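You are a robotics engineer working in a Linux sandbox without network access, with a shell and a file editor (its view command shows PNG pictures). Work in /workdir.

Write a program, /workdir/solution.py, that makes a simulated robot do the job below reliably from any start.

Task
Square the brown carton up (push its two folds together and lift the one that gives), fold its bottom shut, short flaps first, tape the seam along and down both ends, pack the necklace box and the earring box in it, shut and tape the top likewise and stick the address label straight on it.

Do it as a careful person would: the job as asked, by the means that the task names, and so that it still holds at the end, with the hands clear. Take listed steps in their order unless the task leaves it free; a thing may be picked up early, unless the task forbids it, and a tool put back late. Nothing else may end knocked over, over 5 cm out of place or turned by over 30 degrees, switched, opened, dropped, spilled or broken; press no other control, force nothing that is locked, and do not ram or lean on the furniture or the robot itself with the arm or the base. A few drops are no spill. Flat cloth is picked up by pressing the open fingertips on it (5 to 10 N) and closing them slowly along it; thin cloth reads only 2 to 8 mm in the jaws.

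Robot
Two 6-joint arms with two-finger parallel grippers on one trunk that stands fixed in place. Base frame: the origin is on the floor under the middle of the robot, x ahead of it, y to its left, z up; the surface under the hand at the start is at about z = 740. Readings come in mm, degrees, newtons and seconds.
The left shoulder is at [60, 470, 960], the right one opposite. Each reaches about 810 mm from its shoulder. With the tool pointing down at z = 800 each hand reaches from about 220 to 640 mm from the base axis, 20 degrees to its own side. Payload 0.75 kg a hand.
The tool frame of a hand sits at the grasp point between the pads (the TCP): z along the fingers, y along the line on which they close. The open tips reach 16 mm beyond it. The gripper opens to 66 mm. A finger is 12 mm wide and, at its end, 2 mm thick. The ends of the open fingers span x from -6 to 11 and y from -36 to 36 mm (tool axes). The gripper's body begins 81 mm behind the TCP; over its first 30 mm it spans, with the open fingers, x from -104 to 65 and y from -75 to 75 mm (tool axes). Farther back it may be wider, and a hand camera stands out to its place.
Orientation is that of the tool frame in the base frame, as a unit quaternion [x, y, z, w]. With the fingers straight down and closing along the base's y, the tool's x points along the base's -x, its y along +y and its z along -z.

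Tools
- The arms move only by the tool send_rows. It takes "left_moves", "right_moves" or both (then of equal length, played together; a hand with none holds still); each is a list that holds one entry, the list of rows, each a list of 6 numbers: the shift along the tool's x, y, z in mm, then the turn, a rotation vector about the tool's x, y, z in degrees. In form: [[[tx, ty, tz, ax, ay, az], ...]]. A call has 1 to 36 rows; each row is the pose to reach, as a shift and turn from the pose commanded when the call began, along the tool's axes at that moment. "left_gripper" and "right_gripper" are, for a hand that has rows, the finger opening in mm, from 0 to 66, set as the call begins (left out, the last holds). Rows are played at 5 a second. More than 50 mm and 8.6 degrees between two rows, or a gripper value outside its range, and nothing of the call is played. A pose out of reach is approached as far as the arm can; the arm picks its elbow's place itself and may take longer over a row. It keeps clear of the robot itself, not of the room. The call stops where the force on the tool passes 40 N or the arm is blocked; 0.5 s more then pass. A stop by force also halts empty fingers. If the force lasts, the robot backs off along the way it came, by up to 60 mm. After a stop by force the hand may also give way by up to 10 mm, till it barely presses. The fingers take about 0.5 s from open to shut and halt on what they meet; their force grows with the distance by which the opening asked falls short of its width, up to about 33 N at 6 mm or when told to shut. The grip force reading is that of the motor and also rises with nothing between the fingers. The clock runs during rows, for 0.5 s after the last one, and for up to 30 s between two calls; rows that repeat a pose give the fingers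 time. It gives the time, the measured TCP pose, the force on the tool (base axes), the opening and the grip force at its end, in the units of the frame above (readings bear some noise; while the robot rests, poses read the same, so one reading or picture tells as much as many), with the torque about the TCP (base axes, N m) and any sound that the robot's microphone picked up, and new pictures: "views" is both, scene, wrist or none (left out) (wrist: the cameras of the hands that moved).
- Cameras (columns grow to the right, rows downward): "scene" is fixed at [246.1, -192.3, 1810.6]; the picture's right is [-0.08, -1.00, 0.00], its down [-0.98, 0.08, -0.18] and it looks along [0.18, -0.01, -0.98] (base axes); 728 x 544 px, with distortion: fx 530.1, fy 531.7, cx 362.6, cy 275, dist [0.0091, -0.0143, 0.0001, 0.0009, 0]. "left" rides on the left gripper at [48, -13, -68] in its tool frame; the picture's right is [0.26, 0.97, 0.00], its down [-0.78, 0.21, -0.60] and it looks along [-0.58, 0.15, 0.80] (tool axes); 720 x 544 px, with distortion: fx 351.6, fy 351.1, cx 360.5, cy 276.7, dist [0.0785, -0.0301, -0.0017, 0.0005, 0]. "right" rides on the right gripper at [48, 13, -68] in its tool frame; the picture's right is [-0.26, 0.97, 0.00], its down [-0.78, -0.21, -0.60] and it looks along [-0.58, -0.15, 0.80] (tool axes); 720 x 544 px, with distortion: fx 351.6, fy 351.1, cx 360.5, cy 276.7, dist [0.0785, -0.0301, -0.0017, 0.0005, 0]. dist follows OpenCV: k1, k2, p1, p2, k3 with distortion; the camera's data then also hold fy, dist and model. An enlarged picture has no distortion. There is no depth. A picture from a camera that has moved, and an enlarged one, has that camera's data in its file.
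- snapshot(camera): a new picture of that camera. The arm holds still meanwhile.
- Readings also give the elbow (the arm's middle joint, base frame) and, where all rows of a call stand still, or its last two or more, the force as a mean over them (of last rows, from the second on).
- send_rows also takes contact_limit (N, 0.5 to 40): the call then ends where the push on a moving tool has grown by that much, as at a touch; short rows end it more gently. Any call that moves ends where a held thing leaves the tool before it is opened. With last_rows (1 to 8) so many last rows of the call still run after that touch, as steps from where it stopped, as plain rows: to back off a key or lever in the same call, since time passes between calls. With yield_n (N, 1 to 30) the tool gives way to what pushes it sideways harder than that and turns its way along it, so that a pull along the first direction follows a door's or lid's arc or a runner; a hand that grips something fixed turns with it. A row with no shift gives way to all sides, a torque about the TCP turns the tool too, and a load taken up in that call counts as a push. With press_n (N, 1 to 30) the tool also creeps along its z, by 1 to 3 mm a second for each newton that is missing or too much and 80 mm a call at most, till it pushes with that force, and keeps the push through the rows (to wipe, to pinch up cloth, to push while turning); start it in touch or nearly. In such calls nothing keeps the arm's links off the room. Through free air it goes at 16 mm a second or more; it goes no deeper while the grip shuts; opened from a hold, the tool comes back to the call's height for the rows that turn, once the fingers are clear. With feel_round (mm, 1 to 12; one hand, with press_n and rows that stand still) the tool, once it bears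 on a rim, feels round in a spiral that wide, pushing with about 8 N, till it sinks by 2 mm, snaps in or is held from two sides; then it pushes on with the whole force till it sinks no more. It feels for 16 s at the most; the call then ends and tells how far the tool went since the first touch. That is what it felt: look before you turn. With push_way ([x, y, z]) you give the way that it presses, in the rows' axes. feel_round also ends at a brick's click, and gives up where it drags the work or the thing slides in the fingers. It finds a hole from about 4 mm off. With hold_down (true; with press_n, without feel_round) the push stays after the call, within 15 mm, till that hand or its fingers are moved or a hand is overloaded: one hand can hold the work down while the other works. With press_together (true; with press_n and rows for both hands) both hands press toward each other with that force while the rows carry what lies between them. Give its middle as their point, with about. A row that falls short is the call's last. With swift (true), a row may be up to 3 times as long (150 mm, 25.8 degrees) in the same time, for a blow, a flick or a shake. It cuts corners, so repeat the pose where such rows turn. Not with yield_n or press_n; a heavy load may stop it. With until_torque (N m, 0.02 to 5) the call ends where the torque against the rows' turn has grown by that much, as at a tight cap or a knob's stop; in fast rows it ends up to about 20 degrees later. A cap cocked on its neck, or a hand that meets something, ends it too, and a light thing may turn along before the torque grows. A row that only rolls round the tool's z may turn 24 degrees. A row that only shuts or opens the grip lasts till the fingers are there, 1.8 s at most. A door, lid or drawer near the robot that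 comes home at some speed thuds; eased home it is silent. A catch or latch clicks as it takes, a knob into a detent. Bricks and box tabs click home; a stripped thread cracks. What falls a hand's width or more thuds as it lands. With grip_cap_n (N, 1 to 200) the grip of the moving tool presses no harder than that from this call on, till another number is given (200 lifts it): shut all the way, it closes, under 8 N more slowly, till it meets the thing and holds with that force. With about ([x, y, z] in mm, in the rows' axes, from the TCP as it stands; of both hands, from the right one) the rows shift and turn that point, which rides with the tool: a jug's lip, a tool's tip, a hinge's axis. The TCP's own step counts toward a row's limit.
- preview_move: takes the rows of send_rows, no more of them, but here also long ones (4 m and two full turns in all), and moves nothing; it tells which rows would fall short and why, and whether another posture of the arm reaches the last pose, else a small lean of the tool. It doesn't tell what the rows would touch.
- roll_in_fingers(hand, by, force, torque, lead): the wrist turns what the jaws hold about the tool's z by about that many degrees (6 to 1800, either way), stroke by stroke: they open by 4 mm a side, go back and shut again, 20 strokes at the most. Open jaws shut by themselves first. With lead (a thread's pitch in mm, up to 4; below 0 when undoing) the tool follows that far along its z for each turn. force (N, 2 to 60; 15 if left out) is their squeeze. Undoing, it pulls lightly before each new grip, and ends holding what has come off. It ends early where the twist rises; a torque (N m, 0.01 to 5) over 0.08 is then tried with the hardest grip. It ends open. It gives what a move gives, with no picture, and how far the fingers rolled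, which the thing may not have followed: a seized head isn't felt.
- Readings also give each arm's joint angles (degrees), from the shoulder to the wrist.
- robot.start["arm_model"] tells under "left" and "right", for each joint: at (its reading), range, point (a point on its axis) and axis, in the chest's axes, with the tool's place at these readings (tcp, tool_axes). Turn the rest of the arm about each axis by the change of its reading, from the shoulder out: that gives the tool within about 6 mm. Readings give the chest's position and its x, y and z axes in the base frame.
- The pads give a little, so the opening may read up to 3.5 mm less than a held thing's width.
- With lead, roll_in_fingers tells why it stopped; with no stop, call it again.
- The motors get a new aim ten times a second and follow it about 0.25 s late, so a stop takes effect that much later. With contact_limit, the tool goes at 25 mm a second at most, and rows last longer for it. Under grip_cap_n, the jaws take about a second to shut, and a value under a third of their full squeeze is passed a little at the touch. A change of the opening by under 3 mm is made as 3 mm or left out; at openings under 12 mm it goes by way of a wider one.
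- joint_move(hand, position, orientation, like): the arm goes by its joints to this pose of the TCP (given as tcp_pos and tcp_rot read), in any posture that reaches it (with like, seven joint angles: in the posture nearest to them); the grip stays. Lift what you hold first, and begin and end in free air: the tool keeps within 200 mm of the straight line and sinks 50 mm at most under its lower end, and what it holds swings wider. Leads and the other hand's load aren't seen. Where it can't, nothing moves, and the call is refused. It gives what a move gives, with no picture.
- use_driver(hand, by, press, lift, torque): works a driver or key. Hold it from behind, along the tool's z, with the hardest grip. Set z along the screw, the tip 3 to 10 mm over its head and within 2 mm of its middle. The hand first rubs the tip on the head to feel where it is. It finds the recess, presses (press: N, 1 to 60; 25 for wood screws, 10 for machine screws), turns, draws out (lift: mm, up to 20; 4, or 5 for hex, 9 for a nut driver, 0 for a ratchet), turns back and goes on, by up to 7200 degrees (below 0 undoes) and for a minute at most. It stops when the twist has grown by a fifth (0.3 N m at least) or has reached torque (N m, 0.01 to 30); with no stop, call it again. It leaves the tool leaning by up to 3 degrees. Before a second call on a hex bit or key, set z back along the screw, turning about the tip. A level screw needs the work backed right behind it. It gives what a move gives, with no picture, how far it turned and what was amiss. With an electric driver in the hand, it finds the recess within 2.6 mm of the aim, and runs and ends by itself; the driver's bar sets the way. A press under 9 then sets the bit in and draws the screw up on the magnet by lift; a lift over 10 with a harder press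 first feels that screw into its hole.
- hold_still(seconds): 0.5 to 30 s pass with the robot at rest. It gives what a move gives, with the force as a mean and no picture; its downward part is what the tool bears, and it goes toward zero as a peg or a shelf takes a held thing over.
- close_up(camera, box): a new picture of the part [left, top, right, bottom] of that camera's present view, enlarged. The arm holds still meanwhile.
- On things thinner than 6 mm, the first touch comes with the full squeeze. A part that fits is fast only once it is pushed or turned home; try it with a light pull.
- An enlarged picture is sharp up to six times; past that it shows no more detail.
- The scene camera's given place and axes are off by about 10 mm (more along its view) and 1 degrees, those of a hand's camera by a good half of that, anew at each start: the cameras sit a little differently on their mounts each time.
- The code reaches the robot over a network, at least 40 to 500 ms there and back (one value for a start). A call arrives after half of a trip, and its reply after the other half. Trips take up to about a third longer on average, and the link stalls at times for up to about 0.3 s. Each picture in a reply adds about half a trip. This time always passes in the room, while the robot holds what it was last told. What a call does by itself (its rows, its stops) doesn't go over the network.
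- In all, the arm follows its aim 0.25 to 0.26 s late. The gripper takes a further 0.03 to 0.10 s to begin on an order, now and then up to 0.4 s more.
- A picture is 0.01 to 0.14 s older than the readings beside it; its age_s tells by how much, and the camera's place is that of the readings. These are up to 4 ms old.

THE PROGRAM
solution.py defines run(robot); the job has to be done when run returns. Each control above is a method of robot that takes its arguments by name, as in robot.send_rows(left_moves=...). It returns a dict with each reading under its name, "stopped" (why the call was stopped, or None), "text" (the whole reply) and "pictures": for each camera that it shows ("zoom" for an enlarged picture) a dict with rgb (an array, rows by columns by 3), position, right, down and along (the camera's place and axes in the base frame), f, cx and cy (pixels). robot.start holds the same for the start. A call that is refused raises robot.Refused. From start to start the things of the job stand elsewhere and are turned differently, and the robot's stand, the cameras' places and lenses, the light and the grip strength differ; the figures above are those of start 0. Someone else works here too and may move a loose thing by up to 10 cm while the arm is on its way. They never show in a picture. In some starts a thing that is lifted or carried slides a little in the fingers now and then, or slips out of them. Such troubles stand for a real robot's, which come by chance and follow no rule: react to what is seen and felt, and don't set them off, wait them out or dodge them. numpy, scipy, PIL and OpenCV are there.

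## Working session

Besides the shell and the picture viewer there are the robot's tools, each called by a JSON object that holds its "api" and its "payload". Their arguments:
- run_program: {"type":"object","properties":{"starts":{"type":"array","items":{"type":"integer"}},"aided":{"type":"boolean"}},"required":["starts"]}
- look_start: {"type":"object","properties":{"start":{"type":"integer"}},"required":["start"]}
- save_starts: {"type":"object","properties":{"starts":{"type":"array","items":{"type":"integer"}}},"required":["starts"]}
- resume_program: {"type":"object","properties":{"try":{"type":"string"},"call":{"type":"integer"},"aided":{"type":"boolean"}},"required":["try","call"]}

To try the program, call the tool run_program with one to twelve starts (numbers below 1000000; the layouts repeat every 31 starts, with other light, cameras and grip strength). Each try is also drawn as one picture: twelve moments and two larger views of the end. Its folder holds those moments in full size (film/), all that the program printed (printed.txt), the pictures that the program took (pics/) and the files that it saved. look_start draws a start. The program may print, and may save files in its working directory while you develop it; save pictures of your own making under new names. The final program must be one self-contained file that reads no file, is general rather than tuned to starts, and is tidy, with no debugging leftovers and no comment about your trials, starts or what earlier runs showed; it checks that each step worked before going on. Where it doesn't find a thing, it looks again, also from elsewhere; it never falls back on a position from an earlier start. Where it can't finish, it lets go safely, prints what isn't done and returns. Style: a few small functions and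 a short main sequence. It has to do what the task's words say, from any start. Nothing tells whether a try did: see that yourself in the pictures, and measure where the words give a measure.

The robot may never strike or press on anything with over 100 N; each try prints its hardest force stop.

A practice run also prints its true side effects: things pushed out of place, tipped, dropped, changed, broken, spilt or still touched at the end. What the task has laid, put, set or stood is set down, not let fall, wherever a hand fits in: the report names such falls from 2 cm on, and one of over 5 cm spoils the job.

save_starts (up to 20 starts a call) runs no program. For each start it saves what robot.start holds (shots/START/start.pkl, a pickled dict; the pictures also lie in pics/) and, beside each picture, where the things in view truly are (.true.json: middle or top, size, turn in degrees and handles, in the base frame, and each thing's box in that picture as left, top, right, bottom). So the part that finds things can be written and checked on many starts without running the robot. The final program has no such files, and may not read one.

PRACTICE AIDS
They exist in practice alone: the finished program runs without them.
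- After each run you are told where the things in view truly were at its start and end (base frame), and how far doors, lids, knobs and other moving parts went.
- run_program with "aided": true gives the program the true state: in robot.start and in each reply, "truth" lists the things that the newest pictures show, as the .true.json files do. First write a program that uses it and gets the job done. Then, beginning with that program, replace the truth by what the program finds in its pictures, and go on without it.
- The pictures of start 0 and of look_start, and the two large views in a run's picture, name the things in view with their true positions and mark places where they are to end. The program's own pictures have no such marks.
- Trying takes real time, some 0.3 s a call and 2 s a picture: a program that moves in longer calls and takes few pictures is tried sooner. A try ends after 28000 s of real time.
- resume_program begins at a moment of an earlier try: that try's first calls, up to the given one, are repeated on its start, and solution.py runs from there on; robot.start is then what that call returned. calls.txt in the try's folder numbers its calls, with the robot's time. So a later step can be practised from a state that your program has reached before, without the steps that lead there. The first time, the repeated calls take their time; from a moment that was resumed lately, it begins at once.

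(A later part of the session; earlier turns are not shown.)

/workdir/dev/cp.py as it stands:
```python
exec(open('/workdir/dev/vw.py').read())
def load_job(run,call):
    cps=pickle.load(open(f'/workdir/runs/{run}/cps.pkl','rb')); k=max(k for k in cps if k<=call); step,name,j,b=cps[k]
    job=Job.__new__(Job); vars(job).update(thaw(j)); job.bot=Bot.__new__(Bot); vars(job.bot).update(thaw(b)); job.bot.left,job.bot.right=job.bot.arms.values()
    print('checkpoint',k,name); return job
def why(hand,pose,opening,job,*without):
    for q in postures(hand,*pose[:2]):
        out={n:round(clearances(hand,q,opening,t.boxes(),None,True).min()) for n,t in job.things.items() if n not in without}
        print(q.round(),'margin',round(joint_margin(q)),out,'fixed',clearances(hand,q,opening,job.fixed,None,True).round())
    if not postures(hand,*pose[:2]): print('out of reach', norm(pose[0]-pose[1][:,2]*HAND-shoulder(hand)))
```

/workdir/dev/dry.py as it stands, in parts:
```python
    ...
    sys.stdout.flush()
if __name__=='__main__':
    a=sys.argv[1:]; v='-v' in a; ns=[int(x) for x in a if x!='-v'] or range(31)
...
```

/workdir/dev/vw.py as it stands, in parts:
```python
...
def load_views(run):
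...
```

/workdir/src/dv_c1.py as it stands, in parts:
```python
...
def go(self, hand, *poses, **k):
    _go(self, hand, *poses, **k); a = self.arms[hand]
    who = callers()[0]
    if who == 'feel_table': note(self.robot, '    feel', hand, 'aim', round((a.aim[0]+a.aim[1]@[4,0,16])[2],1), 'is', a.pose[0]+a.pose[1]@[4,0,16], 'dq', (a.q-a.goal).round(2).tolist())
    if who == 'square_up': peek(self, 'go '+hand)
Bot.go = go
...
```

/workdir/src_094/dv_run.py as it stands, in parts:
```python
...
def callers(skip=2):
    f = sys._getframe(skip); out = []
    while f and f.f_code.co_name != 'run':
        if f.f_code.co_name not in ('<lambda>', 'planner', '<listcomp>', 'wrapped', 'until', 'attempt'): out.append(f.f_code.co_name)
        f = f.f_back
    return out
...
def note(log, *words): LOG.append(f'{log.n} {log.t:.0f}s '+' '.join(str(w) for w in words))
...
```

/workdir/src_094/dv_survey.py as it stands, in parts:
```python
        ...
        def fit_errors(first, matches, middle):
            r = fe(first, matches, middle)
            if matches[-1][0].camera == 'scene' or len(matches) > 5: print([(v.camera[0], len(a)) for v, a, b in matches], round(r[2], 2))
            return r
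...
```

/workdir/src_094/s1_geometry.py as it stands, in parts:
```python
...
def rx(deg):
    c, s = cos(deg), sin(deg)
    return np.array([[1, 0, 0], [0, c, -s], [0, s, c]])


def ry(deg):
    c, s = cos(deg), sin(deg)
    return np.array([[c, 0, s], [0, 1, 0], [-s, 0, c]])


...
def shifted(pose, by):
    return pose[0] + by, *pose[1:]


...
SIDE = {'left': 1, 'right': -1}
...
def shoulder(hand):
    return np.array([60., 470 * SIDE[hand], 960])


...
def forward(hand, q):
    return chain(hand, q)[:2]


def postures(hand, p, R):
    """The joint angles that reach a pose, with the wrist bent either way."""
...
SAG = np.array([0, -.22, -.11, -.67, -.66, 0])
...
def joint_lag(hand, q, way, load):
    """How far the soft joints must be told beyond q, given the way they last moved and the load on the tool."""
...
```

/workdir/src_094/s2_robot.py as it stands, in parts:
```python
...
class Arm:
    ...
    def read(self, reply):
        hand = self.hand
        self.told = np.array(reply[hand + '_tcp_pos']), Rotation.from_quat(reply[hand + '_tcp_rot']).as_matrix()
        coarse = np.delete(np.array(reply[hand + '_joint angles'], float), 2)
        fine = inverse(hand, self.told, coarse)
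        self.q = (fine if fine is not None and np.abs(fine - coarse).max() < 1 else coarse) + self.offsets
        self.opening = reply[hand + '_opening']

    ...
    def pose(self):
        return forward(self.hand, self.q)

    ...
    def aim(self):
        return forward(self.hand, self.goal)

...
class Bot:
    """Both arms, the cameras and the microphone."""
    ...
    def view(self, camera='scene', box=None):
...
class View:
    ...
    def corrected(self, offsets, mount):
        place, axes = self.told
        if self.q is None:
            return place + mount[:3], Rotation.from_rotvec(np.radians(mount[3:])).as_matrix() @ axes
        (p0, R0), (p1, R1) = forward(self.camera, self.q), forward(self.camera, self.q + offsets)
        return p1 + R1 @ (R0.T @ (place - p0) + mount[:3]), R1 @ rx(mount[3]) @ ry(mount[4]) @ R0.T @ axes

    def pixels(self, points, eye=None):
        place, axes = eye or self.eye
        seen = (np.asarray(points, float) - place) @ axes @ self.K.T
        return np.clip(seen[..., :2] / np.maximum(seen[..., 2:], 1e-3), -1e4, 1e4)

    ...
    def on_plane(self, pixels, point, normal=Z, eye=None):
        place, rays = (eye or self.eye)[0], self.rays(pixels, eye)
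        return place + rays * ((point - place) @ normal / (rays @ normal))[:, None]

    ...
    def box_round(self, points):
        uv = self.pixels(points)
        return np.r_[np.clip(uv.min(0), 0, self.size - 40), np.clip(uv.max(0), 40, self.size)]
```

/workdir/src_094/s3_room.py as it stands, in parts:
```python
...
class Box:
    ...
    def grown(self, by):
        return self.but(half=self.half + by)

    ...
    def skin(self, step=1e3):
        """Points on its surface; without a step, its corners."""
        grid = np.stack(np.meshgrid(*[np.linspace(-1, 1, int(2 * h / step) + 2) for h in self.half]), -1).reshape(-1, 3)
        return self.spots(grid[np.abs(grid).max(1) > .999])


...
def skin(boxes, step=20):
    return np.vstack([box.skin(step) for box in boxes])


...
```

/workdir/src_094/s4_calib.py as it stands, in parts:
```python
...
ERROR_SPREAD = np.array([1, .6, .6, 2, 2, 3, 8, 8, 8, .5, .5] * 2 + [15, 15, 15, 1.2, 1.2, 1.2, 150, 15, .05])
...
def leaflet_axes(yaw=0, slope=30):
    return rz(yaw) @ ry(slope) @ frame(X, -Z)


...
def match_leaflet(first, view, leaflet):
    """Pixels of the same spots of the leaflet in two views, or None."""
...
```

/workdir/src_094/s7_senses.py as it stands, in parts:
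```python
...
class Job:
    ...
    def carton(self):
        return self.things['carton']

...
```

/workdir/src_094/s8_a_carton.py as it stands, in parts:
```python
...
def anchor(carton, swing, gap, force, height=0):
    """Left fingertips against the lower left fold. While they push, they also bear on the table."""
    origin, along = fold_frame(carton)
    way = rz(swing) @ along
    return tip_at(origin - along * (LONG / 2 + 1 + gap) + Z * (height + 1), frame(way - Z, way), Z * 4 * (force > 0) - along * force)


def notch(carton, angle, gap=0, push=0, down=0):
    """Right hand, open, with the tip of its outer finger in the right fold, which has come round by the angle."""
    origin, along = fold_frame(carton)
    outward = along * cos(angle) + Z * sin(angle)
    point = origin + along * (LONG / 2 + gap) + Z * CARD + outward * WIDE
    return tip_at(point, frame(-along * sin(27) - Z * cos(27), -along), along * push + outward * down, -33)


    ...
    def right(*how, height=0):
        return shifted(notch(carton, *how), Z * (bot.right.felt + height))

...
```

```bash
cd /workdir; for r in runs/09[34]_start*; do echo -n "$(basename $r) "; grep -h " sq 31" $r/log.txt | tail -1 | sed -e 's/.*give/give/' -e 's/  */ /g'; echo; done | grep -v '^$'; cat src/s4_calib.py
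```

```text
093_start0 give 1.4 felt -0.0 -0.5 le[0.6 0.7 0.2] re[-0.8 -0.6 1. ]
093_start11 give 0.2 felt -3.6 -2.6 le[-0.5 -0.2 1.1] re[1.2 0.4 3. ]
093_start12 give -0.6 felt -8.2 -3.9 le[ 0.4 -1.1 0. ] re[-0.2 0.1 1.9]
093_start13 give -0.8 felt 2.3 0.9 le[ 0.5 -0.6 0.7] re[0.4 0.3 1.2]
093_start15 give -1.8 felt -4.3 -1.9 le[-0.8 -0.5 1. ] re[1.1 1.6 1.6]
093_start16 give -0.7 felt -0.9 -1.4 le[-0.4 -0.2 1.6] re[-0.7 0.3 1. ]
093_start21 give 1.0 felt -1.6 -0.5 le[ 1.4 -0.4 0.1] re[-0.8 -1.2 1.3]
093_start23 give -1.9 felt 7.4 5.7 le[ 0.5 -1. 2.2] re[-3.3 0.6 1.1]
093_start25 give 2.5 felt 2.2 1.3 le[2.2 1.5 1.7] re[-0.1 -1.2 1.7]
093_start26 give -2.3 felt 3.3 1.8 le[-0.7 -1.3 1.5] re[0.2 1.1 1.4]
093_start3 give -0.7 felt 1.0 -0.2 le[ 2.8 -0.8 2. ] re[ 0.1 -0.5 2.4]
093_start7 give 1.7 felt -1.9 -2.4 le[0.8 1.9 0.2] re[1.6 0.6 1.9]
094_start10 give -2.5 felt 2.9 2.0 le[ 0.3 -1.4 2. ] re[2.1 1.5 1.7]
094_start12 give -1.6 felt -8.1 -4.1 le[-1. -0.9 1.4] re[0.3 0.3 0.1]
094_start14 give 0.7 felt 4.1 3.4 le[-0.1 0.6 0.9] re[ 1.4 -0.1 1.1]
094_start17 
094_start18 give -0.8 felt 0.3 0.4 le[-0.1 -0.7 0.2] re[-0.9 0.5 1.5]
094_start19 give -2.8 felt -4.6 0.6 le[ 1.1 -1.9 2.8] re[1.7 1. 2.5]
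094_start20 give -0.7 felt 1.9 1.5 le[ 0.8 -0.8 2.3] re[-0.2 -0.9 0.1]
094_start24 give 0.0 felt -1.6 -0.1 le[ 1. -2. 2.4] re[ 1. -2.3 1.3]
094_start26 give -2.7 felt 3.0 1.8 le[-0.6 -0.9 1.8] re[-3.2 1.4 0.5]
094_start28 give -1.7 felt -1.6 -1.4 le[ 0.3 -0.1 1.9] re[0.8 1.5 1.4]
094_start29 give -0.2 felt 4.6 2.8 le[-0.8 -0.8 1. ] re[2.6 0.1 2.7]
094_start6 give 1.4 felt -0.2 0.4 le[3.5 0.4 0. ] re[ 0.1 -0.8 1.3]
# ---------------------------------------------------------------- calibration on the leaflet

PARKED = {'left': np.array([-10., -25, 110, 0, 90, 0]), 'right': np.array([-25., -25, 110, 0, 90, 0])}
GLANCES = {'right': [((280, -480, 1160), -50), ((470, -480, 1160), 100), ((280, 50, 1040), 150),
                     ((280, 50, 1160), 50), ((280, -80, 1040), -50)],
           'left': [((470, 120, 1040), 0), ((380, 120, 1160), -100), ((280, -150, 1160), -100),
                    ((470, -20, 940), 0), ((280, -20, 1160), 150)]}
ERROR_SPREAD = np.array([1, .6, .6, 2, 2, 3, 8, 8, 8, .5, .5] * 2 + [15, 15, 15, 1.2, 1.2, 1.2, 150, 15, .05])


def camera_mount(hand):
    s = SIDE[hand]
    return np.array([48, -13 * s, -68]), frame([-.58, .15 * s, .8], np.array([-.78, .21 * s, -.6]))


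def eye_pose(hand, place, target, roll=0, dip=12):
    """Tool pose that puts the hand's camera at the place, with the target so many degrees above its axis."""
    offset, mount = camera_mount(hand)
    R = frame(np.subtract(target, place), Z) @ rz(roll) @ rx(-dip) @ mount.T
    return place - R @ offset, R


def leaflet_axes(yaw=0, slope=30):
    return rz(yaw) @ ry(slope) @ frame(X, -Z)


def match_spots(a, b, spots):
    """Where spots of one grey picture lie in another that is nearly aligned with it."""
    def peak(before, at, after):
        return .5 * (before - after) / min(before - 2 * at + after, -1e-9)

    found = []
    for x, y in spots:
        fit = cv2.matchTemplate(b[y - 15:y + 16, x - 15:x + 16], a[y - 11:y + 12, x - 11:x + 12], cv2.TM_CCOEFF_NORMED)
        j, i = np.unravel_index(fit.argmax(), fit.shape)
        if fit[j, i] > .9 and 0 < min(i, j) and max(i, j) < 8:
            found.append([(x, y), (x + i - 4 + peak(*fit[j, i - 1:i + 2]), y + j - 4 + peak(*fit[j - 1:j + 2, i]))])
    return np.array(found, float).reshape(-1, 2, 2).transpose(1, 0, 2)


def match_leaflet(first, view, leaflet):
    """Pixels of the same spots of the leaflet in two views, or None."""
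    size = np.array([760, 520])
    grid = np.dstack(np.meshgrid(*map(np.arange, size))).astype(float)

    def place(xy):
        return leaflet[0] + (xy - size / 2) @ leaflet[1][:, :2].T

    def flat(source, xy):
        return cv2.cvtColor(source.sample(place(xy)), cv2.COLOR_RGB2GRAY)

    def mapping(here, there, within):
        H, good = cv2.findHomography(here, there, cv2.RANSAC, within) if len(here) >= 15 else (None, None)
        return (H, good.ravel() > 0) if H is not None and good.sum() >= 15 else (None, None)

    a, sift = flat(first, grid), cv2.SIFT_create(contrastThreshold=.02)
    (keys_a, marks_a), (keys_b, marks_b) = (sift.detectAndCompute(image, None) for image in (a, flat(view, grid)))
    if min(len(keys_a), len(keys_b)) < 20:
        return None
    pairs = [m for m, second in cv2.BFMatcher().knnMatch(marks_a, marks_b, 2) if m.distance < .8 * second.distance]
    H, _ = mapping(np.array([keys_a[m.queryIdx].pt for m in pairs]), np.array([keys_b[m.trainIdx].pt for m in pairs]), 2)
    spots = cv2.goodFeaturesToTrack(a, 300, .02, 9).reshape(-1, 2).astype(int)
    spots = spots[((spots >= 16) & (spots < size - 16)).all(1)]
    for _ in range(2):
        if H is None:
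            return None
        b = flat(view, cv2.perspectiveTransform(grid, H))
        here, there = match_spots(*(cv2.GaussianBlur(image, (0, 0), 1) for image in (a, b)), spots)
        there = cv2.perspectiveTransform(there[None], H)[0] if len(there) else there
        H, good = mapping(here, there, .7)
    return None if H is None else (first.pixels(place(here[good])), view.pixels(place(there[good])))


def fit_errors(first, matches, middle):
    """Joint offsets and camera errors for each camera, the leaflet's plane, and the miss that remains in pixels."""
    def errors(x):
        return {'left': (x[:6], x[6:11]), 'right': (x[11:17], x[17:22]), 'scene': (None, x[22:28])}

    def spots(x, pixels):
        normal = leaflet_axes(x[29], 30 + x[30])[:, 2]
        return first.on_plane(pixels, middle + x[28] * X, normal, first.corrected(*errors(x)[first.camera]))

    def misses(scaled):
        x = scaled * ERROR_SPREAD
        return np.concatenate([(view.pixels(spots(x, here), view.corrected(*errors(x)[view.camera])) - there).ravel()
                               for view, here, there in matches] + [scaled])

    rough = least_squares(misses, np.zeros(len(ERROR_SPREAD)), max_nfev=15)
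    fit = least_squares(misses, rough.x, loss='soft_l1', f_scale=.5, max_nfev=15)
    x = fit.x * ERROR_SPREAD
    points = spots(x, np.vstack([here for _, here, _ in matches]))
    return errors(x), (np.median(points, 0), leaflet_axes(x[29], 30 + x[30])), np.median(np.abs(fit.fun))


def calibrate(bot, aside):
    """Look at the leaflet from many postures to learn how joints and cameras truly stand. Gives its bulk."""
    leaflet, matches = (np.array([740., -200, 870]), leaflet_axes()), []

    def glance(hand, place, roll, dip=12):
        for q in postures(hand, *eye_pose(hand, place, leaflet[0], roll, dip))[:1]:
            if joint_margin(q) > 2:
                bot.swing({hand: q})
                return bot.view(hand)
        return None

    def add(view):
        match = view and match_leaflet(first, view, leaflet)
        matches.extend([(view, *match)] if match else [])

    bot.swing(PARKED)
    first = glance('right', (300, aside - 250, 1040), 0, 20)
    for hand, glances in GLANCES.items():
        for place, roll in glances:
            add(glance(hand, place, roll))
            if len(matches) == 2:
                leaflet = fit_errors(first, matches, leaflet[0])[1]
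        bot.swing({hand: PARKED[hand]})
    add(bot.view('scene', bot.view().box_round(Box(*leaflet, (440, 320, 0)).skin())))
    cameras = [view.camera for view, _, _ in matches]
    if min(cameras.count('left'), cameras.count('right'), 3 * cameras.count('scene')) < 3:
        raise Trouble('the leaflet was not seen well enough to calibrate the cameras')
    errors, leaflet, miss = fit_errors(first, matches, leaflet[0])
    if miss > .8:
        raise Trouble('the views of the leaflet do not agree')
    for hand, arm in bot.arms.items():
        change = errors[hand][0] - arm.offsets
        arm.q, arm.goal, (arm.offsets, arm.mount) = arm.q + change, arm.goal + change, errors[hand]
    bot.scene_error = errors['scene'][1]
    point, axes = leaflet
    return Box(point + axes[:, 1] * (TABLE + 133 - point[2]) / axes[2, 1], axes, (500, 305, 10))
```

```bash
cd /workdir; cat > src/dv_c2.py <<'E'
_follow = Bot.follow
def follow(self, paths, speed=20, turn=5):
    if callers()[0] != 'clasp': return _follow(self, paths, speed, turn)
    for k in range(len(paths['left'])):
        try: _follow(self, {h: p[k:k+1] for h, p in paths.items()}, speed, turn)
        finally:
            r = REPLY[0]
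            v = self.whole_views['scene']; self.view('scene', v.box_round(THE_JOB.carton.grown(130).skin()))
            T = self.robot.last; c = T.get('brown carton') or T.get('back wall') or {}
            note(self.robot, '    cl', k, c.get('name'), c.get('centre'), c.get('tilt'), c.get('yaw'), 'view', len(self.robot.views)-1,
                 *(f'{h[0]}e{a.pose[0]-a.aim[0]} F{np.array(r[h+"_wrist_force"])}' for h, a in self.arms.items()), (self.right.q-self.right.goal), np.array(r['right_moment'])*10)
Bot.follow = follow
_call = Bot.call; REPLY = [None]
def call(self, control, **k):
    r = _call(self, control, **k)
    if control == 'send_rows': REPLY[0] = r
    return r
Bot.call = call
E
LAST=5 RECOVER=0 EXTRA=c2 ./mkr 094_start12 555
```

```text
(no output)
```

{"api": "resume_program", "payload": {"try": "094_start12", "call": 555, "aided": true}}

```text
start 12: the program ran to its end; ended at 1341 s after 126 calls; force stops 0; side effects: none; picture: runs/098_start12/film.png
truly, at the start (base frame, mm): brown carton middle [502.0, -131.0, 742.0], turned -117.0 degrees; necklace box middle [397.0, 148.0, 755.0], turned 124.0 degrees; brown carton inside top [462.0, -111.0, 818.0], turned -117.0 degrees; earring box middle [541.0, 213.0, 757.0], turned -92.0 degrees; address label middle [605.0, 92.0, 815.0], turned -95.0 degrees; brown carton back bottom flap middle [356.0, -225.0, 751.0], turned to 0.0 degrees (shut 90.0, open 0.0); brown carton front bottom flap middle [423.0, -91.0, 742.0], turned to 0.0 degrees (shut 90.0, open 0.0); brown carton left bottom flap middle [440.0, -66.0, 748.0], turned to 0.0 degrees (shut 90.0, open 0.0); brown carton back wall middle [435.0, -265.0, 751.0], turned to 178.0 degrees (shut 90.0, open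 0.0); brown carton left wall middle [516.0, -104.0, 748.0], turned to 2.0 degrees (shut 90.0, open 0.0); duster middle [435.0, 452.0, 760.0], its own corners [[422.0, 471.0, 741.0], [384.0, 380.0, 746.0], [490.0, 391.0, 741.0], [491.0, 562.0, 741.0]], 18% lying open; label feeder middle [643.0, 89.0, 777.0], turned -95.0 degrees; brown carton back top flap middle [514.0, -305.0, 751.0], turned to 0.0 degrees (shut 90.0, open 0.0); brown carton left top flap middle [592.0, -142.0, 748.0], turned to 0.0 degrees (shut 90.0, open 0.0); brown carton front top flap middle [582.0, -171.0, 742.0], turned to 0.0 degrees (shut 90.0, open 0.0)
truly, at the end (base frame, mm): brown carton middle [306.0, -105.0, 866.0], turned -77.0 degrees; necklace box middle [409.0, 242.0, 755.0], turned -135.0 degrees; brown carton inside top [380.0, -88.0, 911.0], turned -77.0 degrees; earring box middle [541.0, 213.0, 757.0], turned -92.0 degrees; address label middle [605.0, 92.0, 815.0], turned -95.0 degrees; brown carton right bottom flap middle [398.0, -157.0, 912.0], turned to 91.9 degrees (shut 90.0, open 0.0); brown carton front bottom flap middle [343.0, -96.0, 917.0], turned to 90.2 degrees (shut 90.0, open 0.0); brown carton right wall middle [405.0, -195.0, 866.0], turned to 87.5 degrees (shut 90.0, open 0.0); brown carton back bottom flap middle [420.0, -85.0, 917.0], turned to 90.2 degrees (shut 90.0, open 0.0)
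truly, parts that move: brown carton back bottom flap turns from 90 (shut) to 0 (open) degrees: 0 at the start, -3.1 to 90.4 on the way, 90.2 at the end; brown carton front bottom flap turns from 90 (shut) to 0 (open) degrees: 0 at the start, -2.2 to 90.4 on the way, 90.2 at the end; brown carton left bottom flap turns from 90 (shut) to 0 (open) degrees: 0 at the start, 0 to 150.8 on the way, 90.3 at the end; brown carton back wall turns from 90 (shut) to 0 (open) degrees: 178 at the start, 45 to 178 on the way, 92.5 at the end; brown carton left wall turns from 90 (shut) to 0 (open) degrees: 2 at the start, 2 to 135 on the way, 87.5 at the end; brown carton back top flap turns from 90 (shut) to 0 (open) degrees: 0 at the start, -0.8 to 11.2 on the way, 1.8 at the end; brown carton left top flap turns from 90 (shut) to 0 (open) degrees: 0 at the start, -0.2 to 0 on the way, -0.2 at the end; brown carton front top flap turns from 90 (shut) to 0 (open) degrees: 0 at the start, -1.8 to 2.4 on the way, -1.2 at the end
  call 678 ['turn_carton']
FAILED 4 turn the carton over Trouble('turn over did not work')
calls 681 robot s 1338 real s 233 cpu 17 MB 230
```

```bash
cd /workdir; W=240 ./lg 098_start12 0 800
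```

```text
555 == 4 turn the over
555 TURN_OVER
561 F0 e<clasp [413 -87 -83] q0.54 s2.2 rls err [1.4 0.7 -0.5] yaw -0.4 shear 87/87.4 flaps [90,92,90,92]/[93,90,91,90]
561 MOVED tape gun [550.2 -613.5 4 ] [570,-612,769] 3 0
563 cl 0 brown [335,-93,866] 90 -83 view 3 le[-1.2 -0.6 1.9] F[-8.6 8.9 6.8] re[-2.9 -2.2 -0.9] F[-11.6 -2.9 6.7] [-0.3 -0.2 1 0.4 0 -0.4] [2 0.7 3.1]
565 cl 0 brown [336,-92,867] 90 -83 view 4 le[-1.3 -3.7 5.3] F[-11.4 12 4.9] re[-1.1 0.4 -0.6] F[-10.6 -8 5.3] [0 0.1 0.6 0.8 -0 0.2] [0 -0.6 -1.3]
567 cl 0 brown [335,-91,868] 82 -83 view 5 le[-2 -3.6 4.7] F[8.8 -5.4 -10.2] re[-2.3 0.7 -1.8] F[12.7 -0.3 -10 ] [0.1 0.3 0.6 0.8 -0.2 -0.4] [-2.3 -1.3 -3.8]
569 cl 1 brown [333,-90,874] 76 -83 view 6 le[-2.3 -4.5 2.7] F[9.7 -5.7 -10.6] re[-1.3 1.1 -1.2] F[-3.1 -1.8 -7.6] [0.1 0.2 0.4 0.7 -0.1 -0.3] [-2.2 -1.5 -4.4]
571 cl 2 brown [323,-92,916] 104 -84 view 7 le[-2 -3.7 4 ] F[11 -6.1 -9.6] re[-1.2 1.6 -0.7] F[3.7 -0.4 4.2] [0.3 -0 0.3 0.3 0.2 -0.5] [-3.2 -1.3 -1.1]
573 cl 3 brown [326,-95,927] 116 -82 view 8 le[-3.9 -4.6 4.6] F[1.1 0.5 -1.2] re[-0.2 1.6 -0.6] F[5.1 -0.7 4.6] [0.2 0.1 0.4 0.8 0.2 -0.8] [-3.5 -1.5 -1.1]
575 cl 4 brown [317,-90,903] 107 -86 view 9 le[-2.8 -3.3 5.1] F[-5.1 8.5 7.3] re[-0.1 0.4 2.3] F[3.2 -4.5 7.6] [0.1 -0.2 0.4 0.7 -0.3 -0.5] [2.1 -0.1 0.2]
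577 cl 5 brown [316,-90,909] 109 -86 view 10 le[-5.1 -3.2 1.5] F[4.7 0 -9.8] re[-1.4 1.2 -0.6] F[10.8 -2.5 -9.9] [0.2 0.2 0.3 0.5 -0.3 -0.6] [3.9 0.5 1.4]
579 cl 6 brown [329,-92,908] 110 -84 view 11 le[1.2 -4 7.8] F[-9.4 11.2 7.6] re[-0.8 0.6 2.5] F[-9.4 -6.4 9 ] [0.1 -0.2 0.5 0.8 -0.4 -0.8] [4 -0.9 -2.3]
581 cl 7 brown [332,-95,907] 109 -81 view 12 le[1.4 -3.6 8.3] F[-9.1 8.4 8.3] re[-2.1 1.3 1.6] F[-10.6 -6 8.9] [0.2 -0.1 0.6 0.6 -0.4 -0.7] [3.7 0 0.2]
583 cl 8 brown [321,-97,866] 90 -81 view 13 le[-0 -3.2 8.5] F[-10.1 10.2 8.3] re[-3.6 1.2 2.4] F[-10.3 -6.4 7.5] [0.2 -0.3 1 0.9 -0.5 -0.8] [3.3 0 -0.7]
585 cl 0 brown [323,-97,866] 90 -81 view 14 le[3.1 -3.8 11.4] F[-9.9 12.5 10.4] re[-1.3 -0.1 4.4] F[-10.4 -6.9 11 ] [-0 -0.5 0.9 0.9 -0.5 -0.3] [2.4 1.5 1.3]
587 cl 0 brown [323,-97,866] 90 -81 view 15 le[3.1 -1.6 4.7] F[-0.6 0.5 3.7] re[-1.3 0 0.1] F[-3.4 -0.4 4.6] [0 -0.1 0.6 0.5 -0 -0.6] [2.7 1.1 2.4]
589 cl 0 brown [323,-97,866] 90 -81 view 16 le[0.6 -1.2 0.6] F[8.3 -7.8 -11.3] re[0.2 -1.4 -0.2] F[-4.9 1.3 4.2] [-0.2 -0.1 0.6 0.5 0.2 -0.4] [-2.8 -1.2 -2.2]
596 F1 l<turn_over [397 -89 -80] q0.47 s2.9 rls err [-0.8 -1 -0.5] yaw 1.1 flaps [90,92,90,92]/[92,90,-,90]
596 TURN_OVER
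602 F2 e<clasp [400 -88 -81] q0.50 s2.2 rls err [0.6 -0.6 -0.5] yaw -0.5 shear 88.5/87.4 flaps [90,92,90,92]/[92,90,91,90]
604 cl 0 brown [323,-97,866] 90 -81 view 23 le[-0.8 -0.5 0.4] F[-7.2 6.6 4.3] re[0.3 -1.4 -1.1] F[12.9 1.5 -10.3] [-0.2 0.1 0.3 0.3 0 -0.2] [2 1.6 2.9]
606 cl 0 brown [325,-98,867] 90 -80 view 24 le[-0.7 -4.5 5 ] F[-9.6 13 4.7] re[-0.2 1 0.1] F[11.4 -3.1 -10.3] [0.1 -0 0.6 1.1 0.1 -0.3] [2.3 1.2 -0.9]
608 cl 0 brown [324,-97,869] 82 -80 view 25 le[-2.9 -4.7 4.3] F[7.8 -4 -10.8] re[-0.7 1.5 -2 ] F[14.1 -1 -10.6] [0.2 0.2 0.7 1.2 0.4 -0.5] [-2.7 -1.2 -4.9]
610 cl 1 brown [318,-97,895] 88 -80 view 26 le[-2.3 -4.3 3.4] F[9.7 -4.5 -10.7] re[-2.3 2.1 -3.4] F[0.3 -2.2 -9.3] [0.3 0.3 0.7 0.8 0.4 -0.5] [-3.1 -2.4 -1.7]
612 cl 2 brown [319,-98,932] 113 -81 view 27 le[-1 -3.7 3.4] F[9.4 -5.7 -10.4] re[-1.8 2.8 -0.9] F[2.9 -0.2 3.8] [0.4 0 0.6 0.8 0.3 -0.7] [-3.4 -1.4 -1.8]
614 cl 3 brown [312,-97,923] 115 -82 view 28 le[-2.4 -4 4.1] F[3.9 -1.4 -0.6] re[-0.1 1.7 0.8] F[5.1 -0.8 4.6] [0.2 -0 0.3 0.7 -0 -0.7] [-1.3 -1.1 -0.7]
616 cl 4 brown [303,-92,905] 107 -86 view 29 le[-0.4 -3.1 8.6] F[-0.5 4.9 7 ] re[0.9 -0 2.6] F[6.5 -2.1 4.9] [-0 -0.3 0.3 0.5 -0.1 -0.5] [2 -0.4 0.9]
618 cl 5 brown [306,-95,914] 111 -84 view 30 le[-2.6 -4 4.7] F[6.9 -3.5 -10.5] re[0.3 -0 -0.5] F[12.3 -0.4 -9.8] [0 0.1 0.3 0.6 0 -0.4] [3.8 0.8 0.8]
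620 cl 6 brown [318,-96,913] 113 -82 view 31 le[2.4 -3.9 8.4] F[-9 11 7.6] re[-0.5 0.4 1.9] F[-9.5 -5.4 8.3] [0.1 -0.1 0.5 0.8 -0.3 -0.7] [3.2 -0.7 -1.5]
622 cl 7 brown [326,-98,910] 113 -80 view 32 le[4.2 -3.9 9.9] F[-9.3 9.7 9.6] re[-1.3 0.8 2.6] F[-10.1 -6.6 9.7] [0.1 -0.4 0.7 0.8 -0.2 -1 ] [5 -0.3 -1 ]
624 cl 8 brown [330,-99,910] 112 -79 view 33 le[5.3 -4.7 13.8] F[-10.9 15.3 12.2] re[0.1 -0.6 4.4] F[-8.2 -10.6 11.3] [-0.2 -0.3 0.6 1.1 -0.7 -0.7] [4.3 0.6 0 ]
626 cl 0 brown [315,-101,894] 103 -79 view 34 le[3.9 -3.9 11.1] F[-8.4 10.2 8.9] re[0.7 0.4 4.5] F[-9.8 -8.2 10.5] [-0 -0.4 0.3 0.7 -0.5 -0.1] [3.3 0.3 -1 ]
628 cl 0 brown [300,-104,866] 90 -79 view 35 le[2.9 -2.9 5.4] F[1 -0.8 4.9] re[-0.3 0.3 0.1] F[-2.5 -0.7 4.9] [0 -0 0.4 0.6 -0 -0.6] [2.6 1.2 2.4]
630 cl 0 brown [300,-104,866] 90 -79 view 36 le[-0.1 -1 0.6] F[8.6 -6.6 -11.5] re[0.5 -1.5 -0.6] F[-8.8 0.4 6.3] [-0.2 -0 0.4 0.5 0.2 -0.4] [-3 -1.2 -2.4]
637 F3 l<turn_over [374 -92 -78] q0.47 s2.8 rls err [-1 0.1 -0.5] yaw 0.6 flaps [90,92,90,92]/[92,90,-,90]
637 TURN_OVER
643 F4 e<clasp [375 -91 -79] q0.50 s2.2 rls err [-0.5 0.8 -0.5] yaw -0.3 shear 87/87.5 flaps [90,92,90,92]/[92,90,90,90]
645 cl 0 brown [300,-104,866] 90 -79 view 43 le[-1.5 -0.2 1.6] F[-8.1 7.1 5.5] re[-0.1 -0.4 -0.9] F[12.7 1.4 -10 ] [-0.1 0 0.3 0.3 0.2 -0.1] [2.1 1.7 2.3]
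647 cl 0 brown [300,-103,867] 90 -79 view 44 le[-0.6 -4.5 5.5] F[-9.3 14.3 7.5] re[-0.4 0.9 1.1] F[11.9 -2.4 -9.4] [0.1 -0.2 0.6 1 0.1 -0.1] [1.1 1.2 -1.2]
649 cl 0 brown [300,-103,869] 83 -78 view 45 le[-2.3 -4.9 5.3] F[6.6 -4.9 -11.4] re[-0.5 1.4 -2.4] F[12.9 -0.6 -11 ] [0.2 0.3 0.4 0.9 0.3 -0.4] [-2.5 -1.2 -4.5]
651 cl 1 brown [297,-98,873] 74 -79 view 46 le[-0.8 -3.8 5.6] F[8.5 -6.5 -10.2] re[-2.7 2.1 -1.8] F[0.2 -2.5 -9.3] [0.3 0.1 0.7 0.6 0.2 -0.3] [-2.2 -1.8 -3.9]
653 cl 2 brown [292,-107,866] 90 -76 view 47 le[-0 -4.2 5.1] F[7.5 -5.7 -9.5] re[-1 2.9 0.1] F[4.2 2 3.2] [0.5 -0 0.3 0.7 0.1 -0.4] [-3.4 -2.1 -1.3]
655 cl 3 brown [291,-107,866] 90 -76 view 48 le[-1.7 -4.3 6.3] F[2.3 -1.6 4.7] re[0.1 3 -0.6] F[5.3 -0.8 3.5] [0.5 0.1 0.1 0.8 0.2 -0.6] [-1.7 -1.1 -0.5]
657 cl 4 brown [291,-107,866] 90 -76 view 49 le[-2.6 -4 5.4] F[-6.1 6 5.9] re[-1.8 2 -0.9] F[5.2 0.1 3.4] [0.4 0.2 0.2 0.3 -0 -0.1] [2.5 0.6 2.4]
659 cl 5 brown [290,-107,866] 90 -76 view 50 le[-4 -4.5 5.1] F[0.3 -2.2 -9.9] re[-2.6 2.2 -1.6] F[9 1.9 -10.1] [0.4 0.2 0.5 0.6 -0 -0.7] [3 0.7 1.9]
661 cl 6 brown [294,-107,866] 90 -77 view 51 le[-0.1 -5 8.5] F[-7.2 8.6 7.1] re[-2.7 0.8 -0.3] F[-6.3 -3.6 6.2] [0.2 -0 0.8 0.6 -0.1 -0.6] [3.6 0.5 1.2]
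663 cl 7 brown [299,-106,866] 90 -77 view 52 le[1.6 -4.5 9.9] F[-7.1 7.7 7.1] re[-2.9 0.7 0.4] F[-9 -5.5 7.7] [0.1 0 0.7 0.6 -0.4 -0.2] [3.4 1 0.6]
665 cl 8 brown [304,-106,866] 90 -77 view 53 le[6 -4.3 12.8] F[-7.8 12.1 10.5] re[-1.1 -0.1 3.7] F[-10.4 -10.3 11.7] [-0.1 -0.3 0.7 0.8 -0.6 -0.2] [4.2 2.4 2.3]
667 cl 0 brown [305,-105,866] 90 -77 view 54 le[5.9 -3.4 11.4] F[-7.8 13.1 11.8] re[-0.2 0.2 3.9] F[-7.7 -10.1 11.5] [-0 -0.4 0.8 1 -0.4 0.1] [3.1 2.7 3.5]
669 cl 0 brown [306,-105,866] 90 -77 view 55 le[4.5 -2.6 6.1] F[1.2 -2.6 3.1] re[-0.1 0.6 -0.3] F[-6.1 -2 6.9] [0.1 0.1 0.2 0.6 -0 -0.4] [2.4 0.8 0.1]
671 cl 0 brown [306,-105,866] 90 -77 view 56 le[1.2 -0.6 0.9] F[6.3 -8.1 -12.3] re[1 -0.5 -1.1] F[-10.5 0.6 6.9] [-0.1 0.2 0.1 0.4 0.1 -0.3] [-2.7 -1.6 -2.7]
678 F5 l<turn_over [380 -91 -76] q0.43 s2.9 rls err [-0 0.3 -0.5] yaw 0.9 flaps [90,92,90,92]/[92,90,-,90]
678 TROUBLE Trouble('turn over did not work') ['turn_carton:2329']
681 views 60 {'brown carton': ([306,-105,866],-77,90),'necklace box': ([409,242,755],-135,0),'earring box': ([541,213,757],-92,0)}
```

```bash
cd /workdir; cat src/dv_hooks.py | head -30; cat > dev/rc.py <<'E'
exec(open('/workdir/dev/cp.py').read())
import sys
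from multiprocessing import Pool
def fit2(first, matches, middle, touches, free=0):
    def errors(x):
        return {'left': (x[:6], x[6:11]), 'right': (x[11:17], x[17:22]), 'scene': (None, x[22:28])}
    def spots(x, pixels):
        normal = leaflet_axes(x[29], 30 + x[30])[:, 2]
        return first.on_plane(pixels, middle + x[28] * X, normal, first.corrected(*errors(x)[first.camera]))
    def misses(scaled):
        x = scaled * ERROR_SPREAD
        return np.concatenate([(view.pixels(spots(x, here), view.corrected(*errors(x)[view.camera])) - there).ravel()
                               for view, here, there in matches] + [scaled]+[[30*(forward(h,q+errors(x)[h][0])[0][2]-z) for h,q,z in touches]])
    rough = least_squares(misses, np.zeros(len(ERROR_SPREAD)), max_nfev=15)
    fit = least_squares(misses, rough.x, loss='soft_l1', f_scale=.5, max_nfev=15)
    x = fit.x * ERROR_SPREAD
    points = spots(x, np.vstack([here for _, here, _ in matches]))
    return errors(x), (np.median(points, 0), leaflet_axes(x[29], 30 + x[30])), np.median(np.abs(fit.fun)), fit.cost
def one(run):
    V=load_views(run); log=open(f'runs/{run}/log.txt').read()
    m=re.findall(r'felt (\S+) (\S+)',log)
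    if not m: return
    felt=[float(v) for v in m[-1]]
    cps=pickle.load(open(f'runs/{run}/cps.pkl','rb')); job=load_job(run,[k for k,v in cps.items() if v[1]=='square_up'][0]); c=job.carton
    touches=[]
    for h,pose,f in zip(SIDE,(anchor(c,0,14,0),shifted(notch(c,2,15),Z*-7.8)),felt):
        q=min(postures(h,*shifted(pose,Z*f)[:2]),key=lambda q:abs(q[3])); touches.append((h,q-job.bot.arms[h].offsets,pose[0][2]))
    first=V[0]; leaflet=(np.array([740., -200, 870]), leaflet_axes()); matches=[]
    for v in V[:13]: v.eye=v.told
    n=next(i for i,v in enumerate(V) if v.camera=='scene' and v.zoom)
    for v in V[1:n+1]:
        if v.camera=='scene' and not v.zoom: continue
        mt=match_leaflet(first,v,leaflet)
        if mt: matches.append((v,*mt))
        if len(matches)==2: leaflet=fit_errors(first,matches,leaflet[0])[1]
    res=[fit2(first,matches,leaflet[0],t) for t in ([],touches)]
    out=[f'{run} felt {felt} n {len(matches)} '+' | '.join(f'{r[1][0]} miss {r[2]:.2f} cost {r[3]:.0f}' for r in res)]
    for r in res: out.append('    '+' '.join(str(np.r_[r[0][h][0],r[0][h][1][:3]]) for h in SIDE)+str(r[0]['scene'][1]))
    pickle.dump(([r[0] for r in res],touches,leaflet,[(V.index(v),a,b) for v,a,b in matches]),open(f'/tmp/rc_{run}.pkl','wb'))
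    return '\n'.join(out)
if __name__=='__main__':
    with Pool(4) as p:
        for o in p.imap(one,[r[5:] for r in sorted(glob.glob('runs/094_start*'))]): print(o)
E
nproc; time OMP_NUM_THREADS=1 python3 dev/rc.py | grep -v checkpoint
```

```text
# ---- DEV HOOKS
import pickle, time, copy, traceback, os
np.set_printoptions(precision=1, suppress=True, linewidth=200)
class Log:
    def __init__(self, robot):
        self.robot = robot; self.start = robot.start; self.Refused = robot.Refused; self.n = 0; self.truth = {}; self.t = robot.start.get('t', 0); self.views = []
        self.took(robot.start)
    def took(self, r):
        if 'truth' in r: self.last = {t['name'].replace('brown carton ', ''): t for t in r['truth']}; self.truth.update(self.last)
        if r.get('t'): self.t = r['t']
    def __getattr__(self, name):
        def f(**kw):
            try: r = getattr(self.robot, name)(**kw)
            finally: self.n += 1
            self.took(r); self.reply = r
            if r.get('stopped'): print(f'  STOP {self.t:.0f}s call {self.n}', str(r['stopped'])[:90])
            if 'short' in r['text']: print(f'  SHORT {self.t:.0f}s call {self.n}', [l[:150] for l in r['text'].split('\n') if 'short' in l])
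            return r
        return f
_view = Bot.view
def _logged_view(self, camera='scene', box=None):
    v = _view(self, camera, box); log = self.robot
    if isinstance(log, Log):
        d = dict(vars(v)); d['rgb'] = None; d.update(truth=copy.deepcopy(getattr(log, 'last', {})), zoom=box is not None, call=log.n, tag=getattr(log, 'tag', ''), t=log.t)
        log.views.append(d); v.index = len(log.views)-1
    return v
Bot.view = _logged_view
def dump_views(log): pickle.dump(log.views, open('views.pkl', 'wb'))
2
094_start10 felt [2.9, 2.0] n 11 [ 764.1 -126.8  913.1] miss 0.09 cost 36 | [ 764.2 -125.6  910.2] miss 0.13 cost 54
    [ -0.2  -0.2   0.   -0.8   0.1  -0.6   7.4  -6.6 -16. ] [-0.2 -0.1 -0.4  1.7 -0.9 -0.7 -5.   0.3  5.2][ 0.1  1.5  2.6 -0.  -0.2  0.8]
    [ -0.3   0.3  -0.2  -0.8   0.1  -0.4   4.8  -5.7 -17.8] [-0.1  0.2 -0.4  1.7 -1.  -0.5 -5.9 -0.1  7.1][ 6.4  3.2 -0.4 -0.1  0.1  0.8]
094_start12 felt [-8.1, -4.1] n 11 [ 840.2 -139.   898.5] miss 0.16 cost 99 | [ 839.7 -141.2  905.7] miss 0.22 cost 166
    [-1.2  0.5 -0.1  3.9 -0.8  0.2  3.2  2.9 -4.6] [-1.9  0.2  0.5  4.7  0.5 -2.5 -0.6  5.5  8.3][  7.4  13.9 -11.   -0.4   0.6   0.1]
    [-1.  -0.5  0.5  4.  -0.8 -0.3  8.3  1.2 -2. ] [-2.1 -0.5  0.7  4.7  0.6 -2.8  1.5  6.2  4.4][-4.1  6.  -5.8 -0.2 -0.   0.1]
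094_start14 felt [4.1, 3.4] n 11 [ 770.7 -161.7  914.1] miss 0.10 cost 49 | [ 770.8 -160.   909.4] miss 0.14 cost 95
    [-1.  -0.9  0.4  2.6  0.5 -1.3  6.4 -2.6 -3.4] [ 0.1 -0.2 -0.5 -0.8  0.8 -0.1 -4.6  1.8 -3.1][-22.9  -9.   18.2  -0.7  -1.4   0.3]
    [-1.1 -0.4  0.2  2.6  0.5 -0.9  4.7 -1.7 -4.2] [ 0.2  0.4 -0.7 -0.8  0.8  0.  -5.5  1.4 -1.4][-13.   -5.7  14.7  -0.9  -0.9   0.3]
None
094_start18 felt [0.3, 0.4] n 11 [ 800.6 -217.1  909. ] miss 0.17 cost 155 | [ 800.5 -216.8  908.6] miss 0.17 cost 155
    [ 0.5 -0.4  0.5  0.8 -4.6  2.   4.1 -3.8  8.8] [-2.3  0.2 -0.6  4.   1.4  0.3 -0.8  4.7  3. ][ 6.6  6.5 -7.9 -1.8 -0.9 -0.5]
    [ 0.5 -0.4  0.5  0.8 -4.6  2.1  4.1 -3.8  8.6] [-2.3  0.3 -0.6  4.   1.4  0.3 -0.8  4.7  3.1][ 7.2  7.3 -8.3 -1.8 -0.8 -0.4]
094_start19 felt [-4.6, 0.6] n 11 [ 848.  -135.9  898.8] miss 0.18 cost 182 | [ 846.6 -134.5  898.9] miss 0.17 cost 238
    [-2.4  0.3  0.   3.1  0.9  0.8 -6.3  2.4 -5.3] [ 0.4  0.1 -0.4  3.  -2.5 -0.9 -3.1 -0.6 -0.7][10.3  2.6  4.2  0.4  0.8  1. ]
    [-2.4 -0.2  0.5  3.3  0.9  0.8 -1.6  1.1 -5.4] [ 0.5  0.3 -0.5  3.  -2.4 -1.  -0.7 -0.1 -3.3][5.1 5.1 6.3 0.3 0.7 1.1]
094_start20 felt [1.9, 1.5] n 11 [ 819.4 -233.7  911.8] miss 0.11 cost 56 | [ 819.3 -233.5  909.7] miss 0.12 cost 67
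    [-0.1 -0.5  0.4  0.2 -1.7 -0.3  0.  -8.4  1.7] [ 0.9 -0.2 -0.1 -2.8 -1.1 -1.5  8.4 -1.5 -6.6][-14.4 -11.5  12.    0.4   0.1  -0.1]
    [-0.1 -0.2  0.2  0.2 -1.7 -0.3 -1.2 -7.9  0.7] [ 0.9  0.1 -0.2 -2.7 -1.1 -1.3  8.5 -1.5 -6.6][-11.5 -11.9  11.4   0.5   0.3  -0.2]
094_start24 felt [-1.6, -0.1] n 11 [ 680.5 -136.2  894.7] miss 0.13 cost 56 | [ 680.4 -137.6  895.3] miss 0.13 cost 70
    [-0.7  0.  -0.4  4.3 -0.9  1.2 -4.9  2.8  2.2] [-1.  -0.2  0.4  0.2  2.2  0.  -3.4 -3.1  8.3][ -0.   -4.2 -11.7   0.    0.3   0.1]
    [-0.7 -0.1 -0.3  4.3 -1.   1.1 -4.2  2.4  3.3] [-1.2 -0.2  0.3  0.2  2.3 -0.  -2.5 -3.1  6.7][-3.6 -4.1 -9.9  0.   0.1 -0. ]
094_start26 felt [3.0, 1.8] n 11 [ 816.9 -191.1  910.7] miss 0.10 cost 58 | [ 816.7 -190.4  908.1] miss 0.14 cost 82
    [-0.9 -0.4  0.   2.5 -0.5 -0.9  1.2 -4.9  4.7] [ 0.5 -0.3  0.  -1.5 -0.5  1.1 -2.4 -7.6 10.3][ 3.4  8.6 -4.5 -0.9 -0.1  0.2]
    [-1.  -0.  -0.1  2.5 -0.5 -0.7 -0.6 -4.2  3.5] [ 0.5  0.  -0.1 -1.5 -0.5  1.2 -2.8 -7.5 11.3][ 8.7  9.3 -6.3 -0.9  0.2  0.1]
094_start28 felt [-1.6, -1.4] n 11 [ 787.  -192.3  903.3] miss 0.07 cost 25 | [ 787.3 -193.   905.2] miss 0.08 cost 36
    [-0.1  0.2  0.1  0.7 -0.   1.6 -1.3  0.7  3.2] [-0.2  0.3 -0.1  0.   0.5 -1.2  2.1  0.7 -1.2][12.  12.9  2.7  0.2 -0.4 -0.5]
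    [-0.1 -0.   0.2  0.7 -0.   1.5 -0.6  0.4  4.1] [-0.2  0.  -0.   0.   0.5 -1.3  2.2  0.7 -1.5][ 8.2 11.7  3.4  0.3 -0.6 -0.5]
094_start29 felt [4.6, 2.8] n 11 [ 847.4 -113.7  912.6] miss 0.11 cost 59 | [ 847.9 -112.   907.8] miss 0.15 cost 84
    [  1.1  -0.1  -0.4  -1.2  -2.3   2.1 -10.3   2.1  12.3] [-0.9 -0.4 -0.1  0.3 -0.2  3.8  3.4 -1.3 -5.2][-7.9 -5.9  6.3 -0.9 -1.1 -1.5]
    [  1.    0.5  -0.7  -1.3  -2.2   2.4 -13.6   2.8  10.5] [-0.8  0.1 -0.2  0.3 -0.2  4.   2.4 -1.9 -2.7][ 2.5 -3.4  2.8 -0.9 -0.7 -1.5]
094_start6 felt [-0.2, 0.4] n 11 [ 736.5 -133.2  908.9] miss 0.12 cost 60 | [ 736.3 -133.2  908.6] miss 0.12 cost 62
    [  1.3   0.5  -0.9  -4.4   1.5   2.6 -13.4   1.5   0.9] [ 1.5 -0.  -0.1 -2.6 -0.6  3.1 -4.7  1.1 -1.5][-5.1 -4.4 10.4 -0.7  0.9  0.5]
    [  1.3   0.4  -0.8  -4.4   1.5   2.6 -12.8   1.3   0.8] [ 1.5  0.1 -0.2 -2.6 -0.6  3.  -4.2  1.2 -2.2][-5.6 -3.1 10.6 -0.8  0.9  0.5]
real	1m8.122s
user	1m59.257s
sys	0m8.870s
```

```bash
cd /workdir; cat > dev/rc2.py <<'E'
exec(open('/workdir/dev/cp.py').read())
from multiprocessing import Pool
def torque(hand,q):
    return joint_lag(hand,q,np.zeros(6),np.zeros(6))/np.where(SAG==0,1,SAG)
# extras: 0 slope, 1 flex common (scale on SAG), 2-3 flexL J2,J3  4-5 flexR J2,J3, 6,7 flex J45 L R, 8 stand z, 9-11 base L-R shift, 12,13 f scale, 14,15 cam roll, 16,17 base tilt L (x,y) 18,19 base tilt R
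SP=np.array([1,.5,.1,.1,.1,.1,.5,.5,5,3,3,3,.01,.01,.5,.5,.5,.5,.5,.5])
def fit2(first, matches, middle, touches, use):
    mask=np.zeros(len(SP)); mask[list(use)]=1
    tq={id(v):torque(v.camera,v.q) for v in [first]+[m[0] for m in matches] if v.q is not None}
    def true(h,q,t,x,e):
        L=h=='left'; off=x[:6] if L else x[11:17]
        d=off-SAG*e[1]*t+t*[0,e[2 if L else 4],e[3 if L else 5],e[6 if L else 7],e[6 if L else 7],0]
        p,R=forward(h,q+d); T=rx(e[16 if L else 18])@ry(e[17 if L else 19])
        return shoulder(h)+T@(p-shoulder(h))+Z*e[8]+e[9:12]*SIDE[h],T@R
    def eye(v,x,e):
        if v.q is None: return v.corrected(None,x[22:28])
        L=v.camera=='left'; mount=x[6:11] if L else x[17:22]; place,axes=v.told
        (p0,R0),(p1,R1)=forward(v.camera,v.q),true(v.camera,v.q,tq[id(v)],x,e)
        return p1+R1@(R0.T@(place-p0)+mount[:3]), R1@rx(mount[3])@ry(mount[4])@R0.T@axes
    def sc(v,px,e):
        return px if v.q is None else (px-v.K[:2,2])*(1+e[12 if v.camera=='left' else 13])+v.K[:2,2]
    n=len(ERROR_SPREAD)
    def unpack(s):
        e=np.zeros(len(SP)); e[list(use)]=s[n:]; return s[:n]*ERROR_SPREAD,e*SP
    def misses(s):
        x,e=unpack(s); nrm=leaflet_axes(x[29],30+x[30]+e[0])[:,2]; e0=eye(first,x,e)
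        return np.concatenate([(v.pixels(first.on_plane(sc(first,a,e),middle+x[28]*X,nrm,e0),eye(v,x,e))-sc(v,b,e)).ravel() for v,a,b in matches]+[s]+[[30*(true(h,q,torque(h,q),x,e)[0][2]-z) for h,q,z in touches]])
    r=least_squares(misses,np.zeros(n+len(use)),max_nfev=15); r=least_squares(misses,r.x,loss='soft_l1',f_scale=.5,max_nfev=15)
    return r.cost,unpack(r.x)[1][list(use)]
SETS={'none':(),'slope':(0,),'sag':(1,),'flex':(2,3,4,5,6,7),'z':(8,),'base':(9,10,11),'f':(12,13),'tilt':(16,17,18,19)}
def one(run):
    V=load_views(run); _,touches,leaflet,M=pickle.load(open(f'/tmp/rc_{run}.pkl','rb')); matches=[(V[i],a,b) for i,a,b in M]
    return run+' '+' '.join(f'{k} {c:.0f}{e.round(2 if k!="f" else 3).tolist() if len(e) else ""}' for k,u in SETS.items() for c,e in [fit2(V[0],matches,leaflet[0],touches,u)])
if __name__=='__main__':
    with Pool(2) as p:
        for o in p.imap(one,['094_start%d'%k for k in (10,12,14,18,19,26,29)]): print(o,flush=True)
E
time OMP_NUM_THREADS=1 python3 dev/rc2.py | grep -v checkpoint
```

```text
094_start10 none 54 slope 54[-0.07] sag 54[0.01] flex 37[0.01, -0.14, -0.01, -0.2, -0.07, 0.15] z 39[-2.25] base 51[0.32, 0.11, 0.92] f 50[-0.002, -0.006] tilt 25[0.07, -0.23, 0.18, 0.47]
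094_start12 none 166 slope 165[-0.08] sag 166[0.01] flex 73[0.04, 0.05, 0.06, 0.27, -0.03, -0.74] z 127[4.01] base 125[0.15, 5.89, -3.29] f 163[0.002, 0.008] tilt 75[-0.27, -0.41, 0.72, -0.73]
094_start14 none 95 slope 95[0.04] sag 90[0.08] flex 55[0.04, -0.26, -0.03, -0.35, 0.18, 0.43] z 52[-3.51] base 64[0.7, 3.48, 2.19] f 89[-0.002, -0.009] tilt 38[-0.34, 0.36, -0.0, 0.61]
094_start18 none 155 slope 155[-0.06] sag 144[0.11] flex 61[0.08, 0.22, -0.0, -0.26, -0.28, 0.08] z 155[-0.38] base 118[-2.22, 7.28, 1.07] f 152[-0.005, -0.005] tilt 129[0.06, -1.04, 0.89, 0.18]
094_start19 none 238 slope 237[0.22] sag 238[0.02] flex 110[-0.02, 0.09, 0.04, -0.01, 0.3, -0.34] z 238[0.1] base 237[2.14, -0.47, -1.16] f 235[0.005, -0.005] tilt 161[-0.08, 0.64, 1.0, 0.03]
094_start26 none 82 slope 82[0.0] sag 77[0.06] flex 51[0.01, -0.01, -0.02, -0.17, 0.03, 0.34] z 65[-1.97] base 66[0.81, 1.37, 1.8] f 75[-0.003, -0.008] tilt 38[-0.3, -0.08, -0.0, 0.38]
094_start29 none 84 slope 84[-0.02] sag 81[0.06] flex 56[0.02, -0.15, -0.01, -0.15, -0.02, 0.35] z 65[-2.94] base 70[-2.34, 2.45, 1.93] f 76[-0.001, -0.011] tilt 43[0.11, -0.27, -0.01, 0.56]
real	0m51.945s
user	1m30.165s
sys	0m1.295s
```

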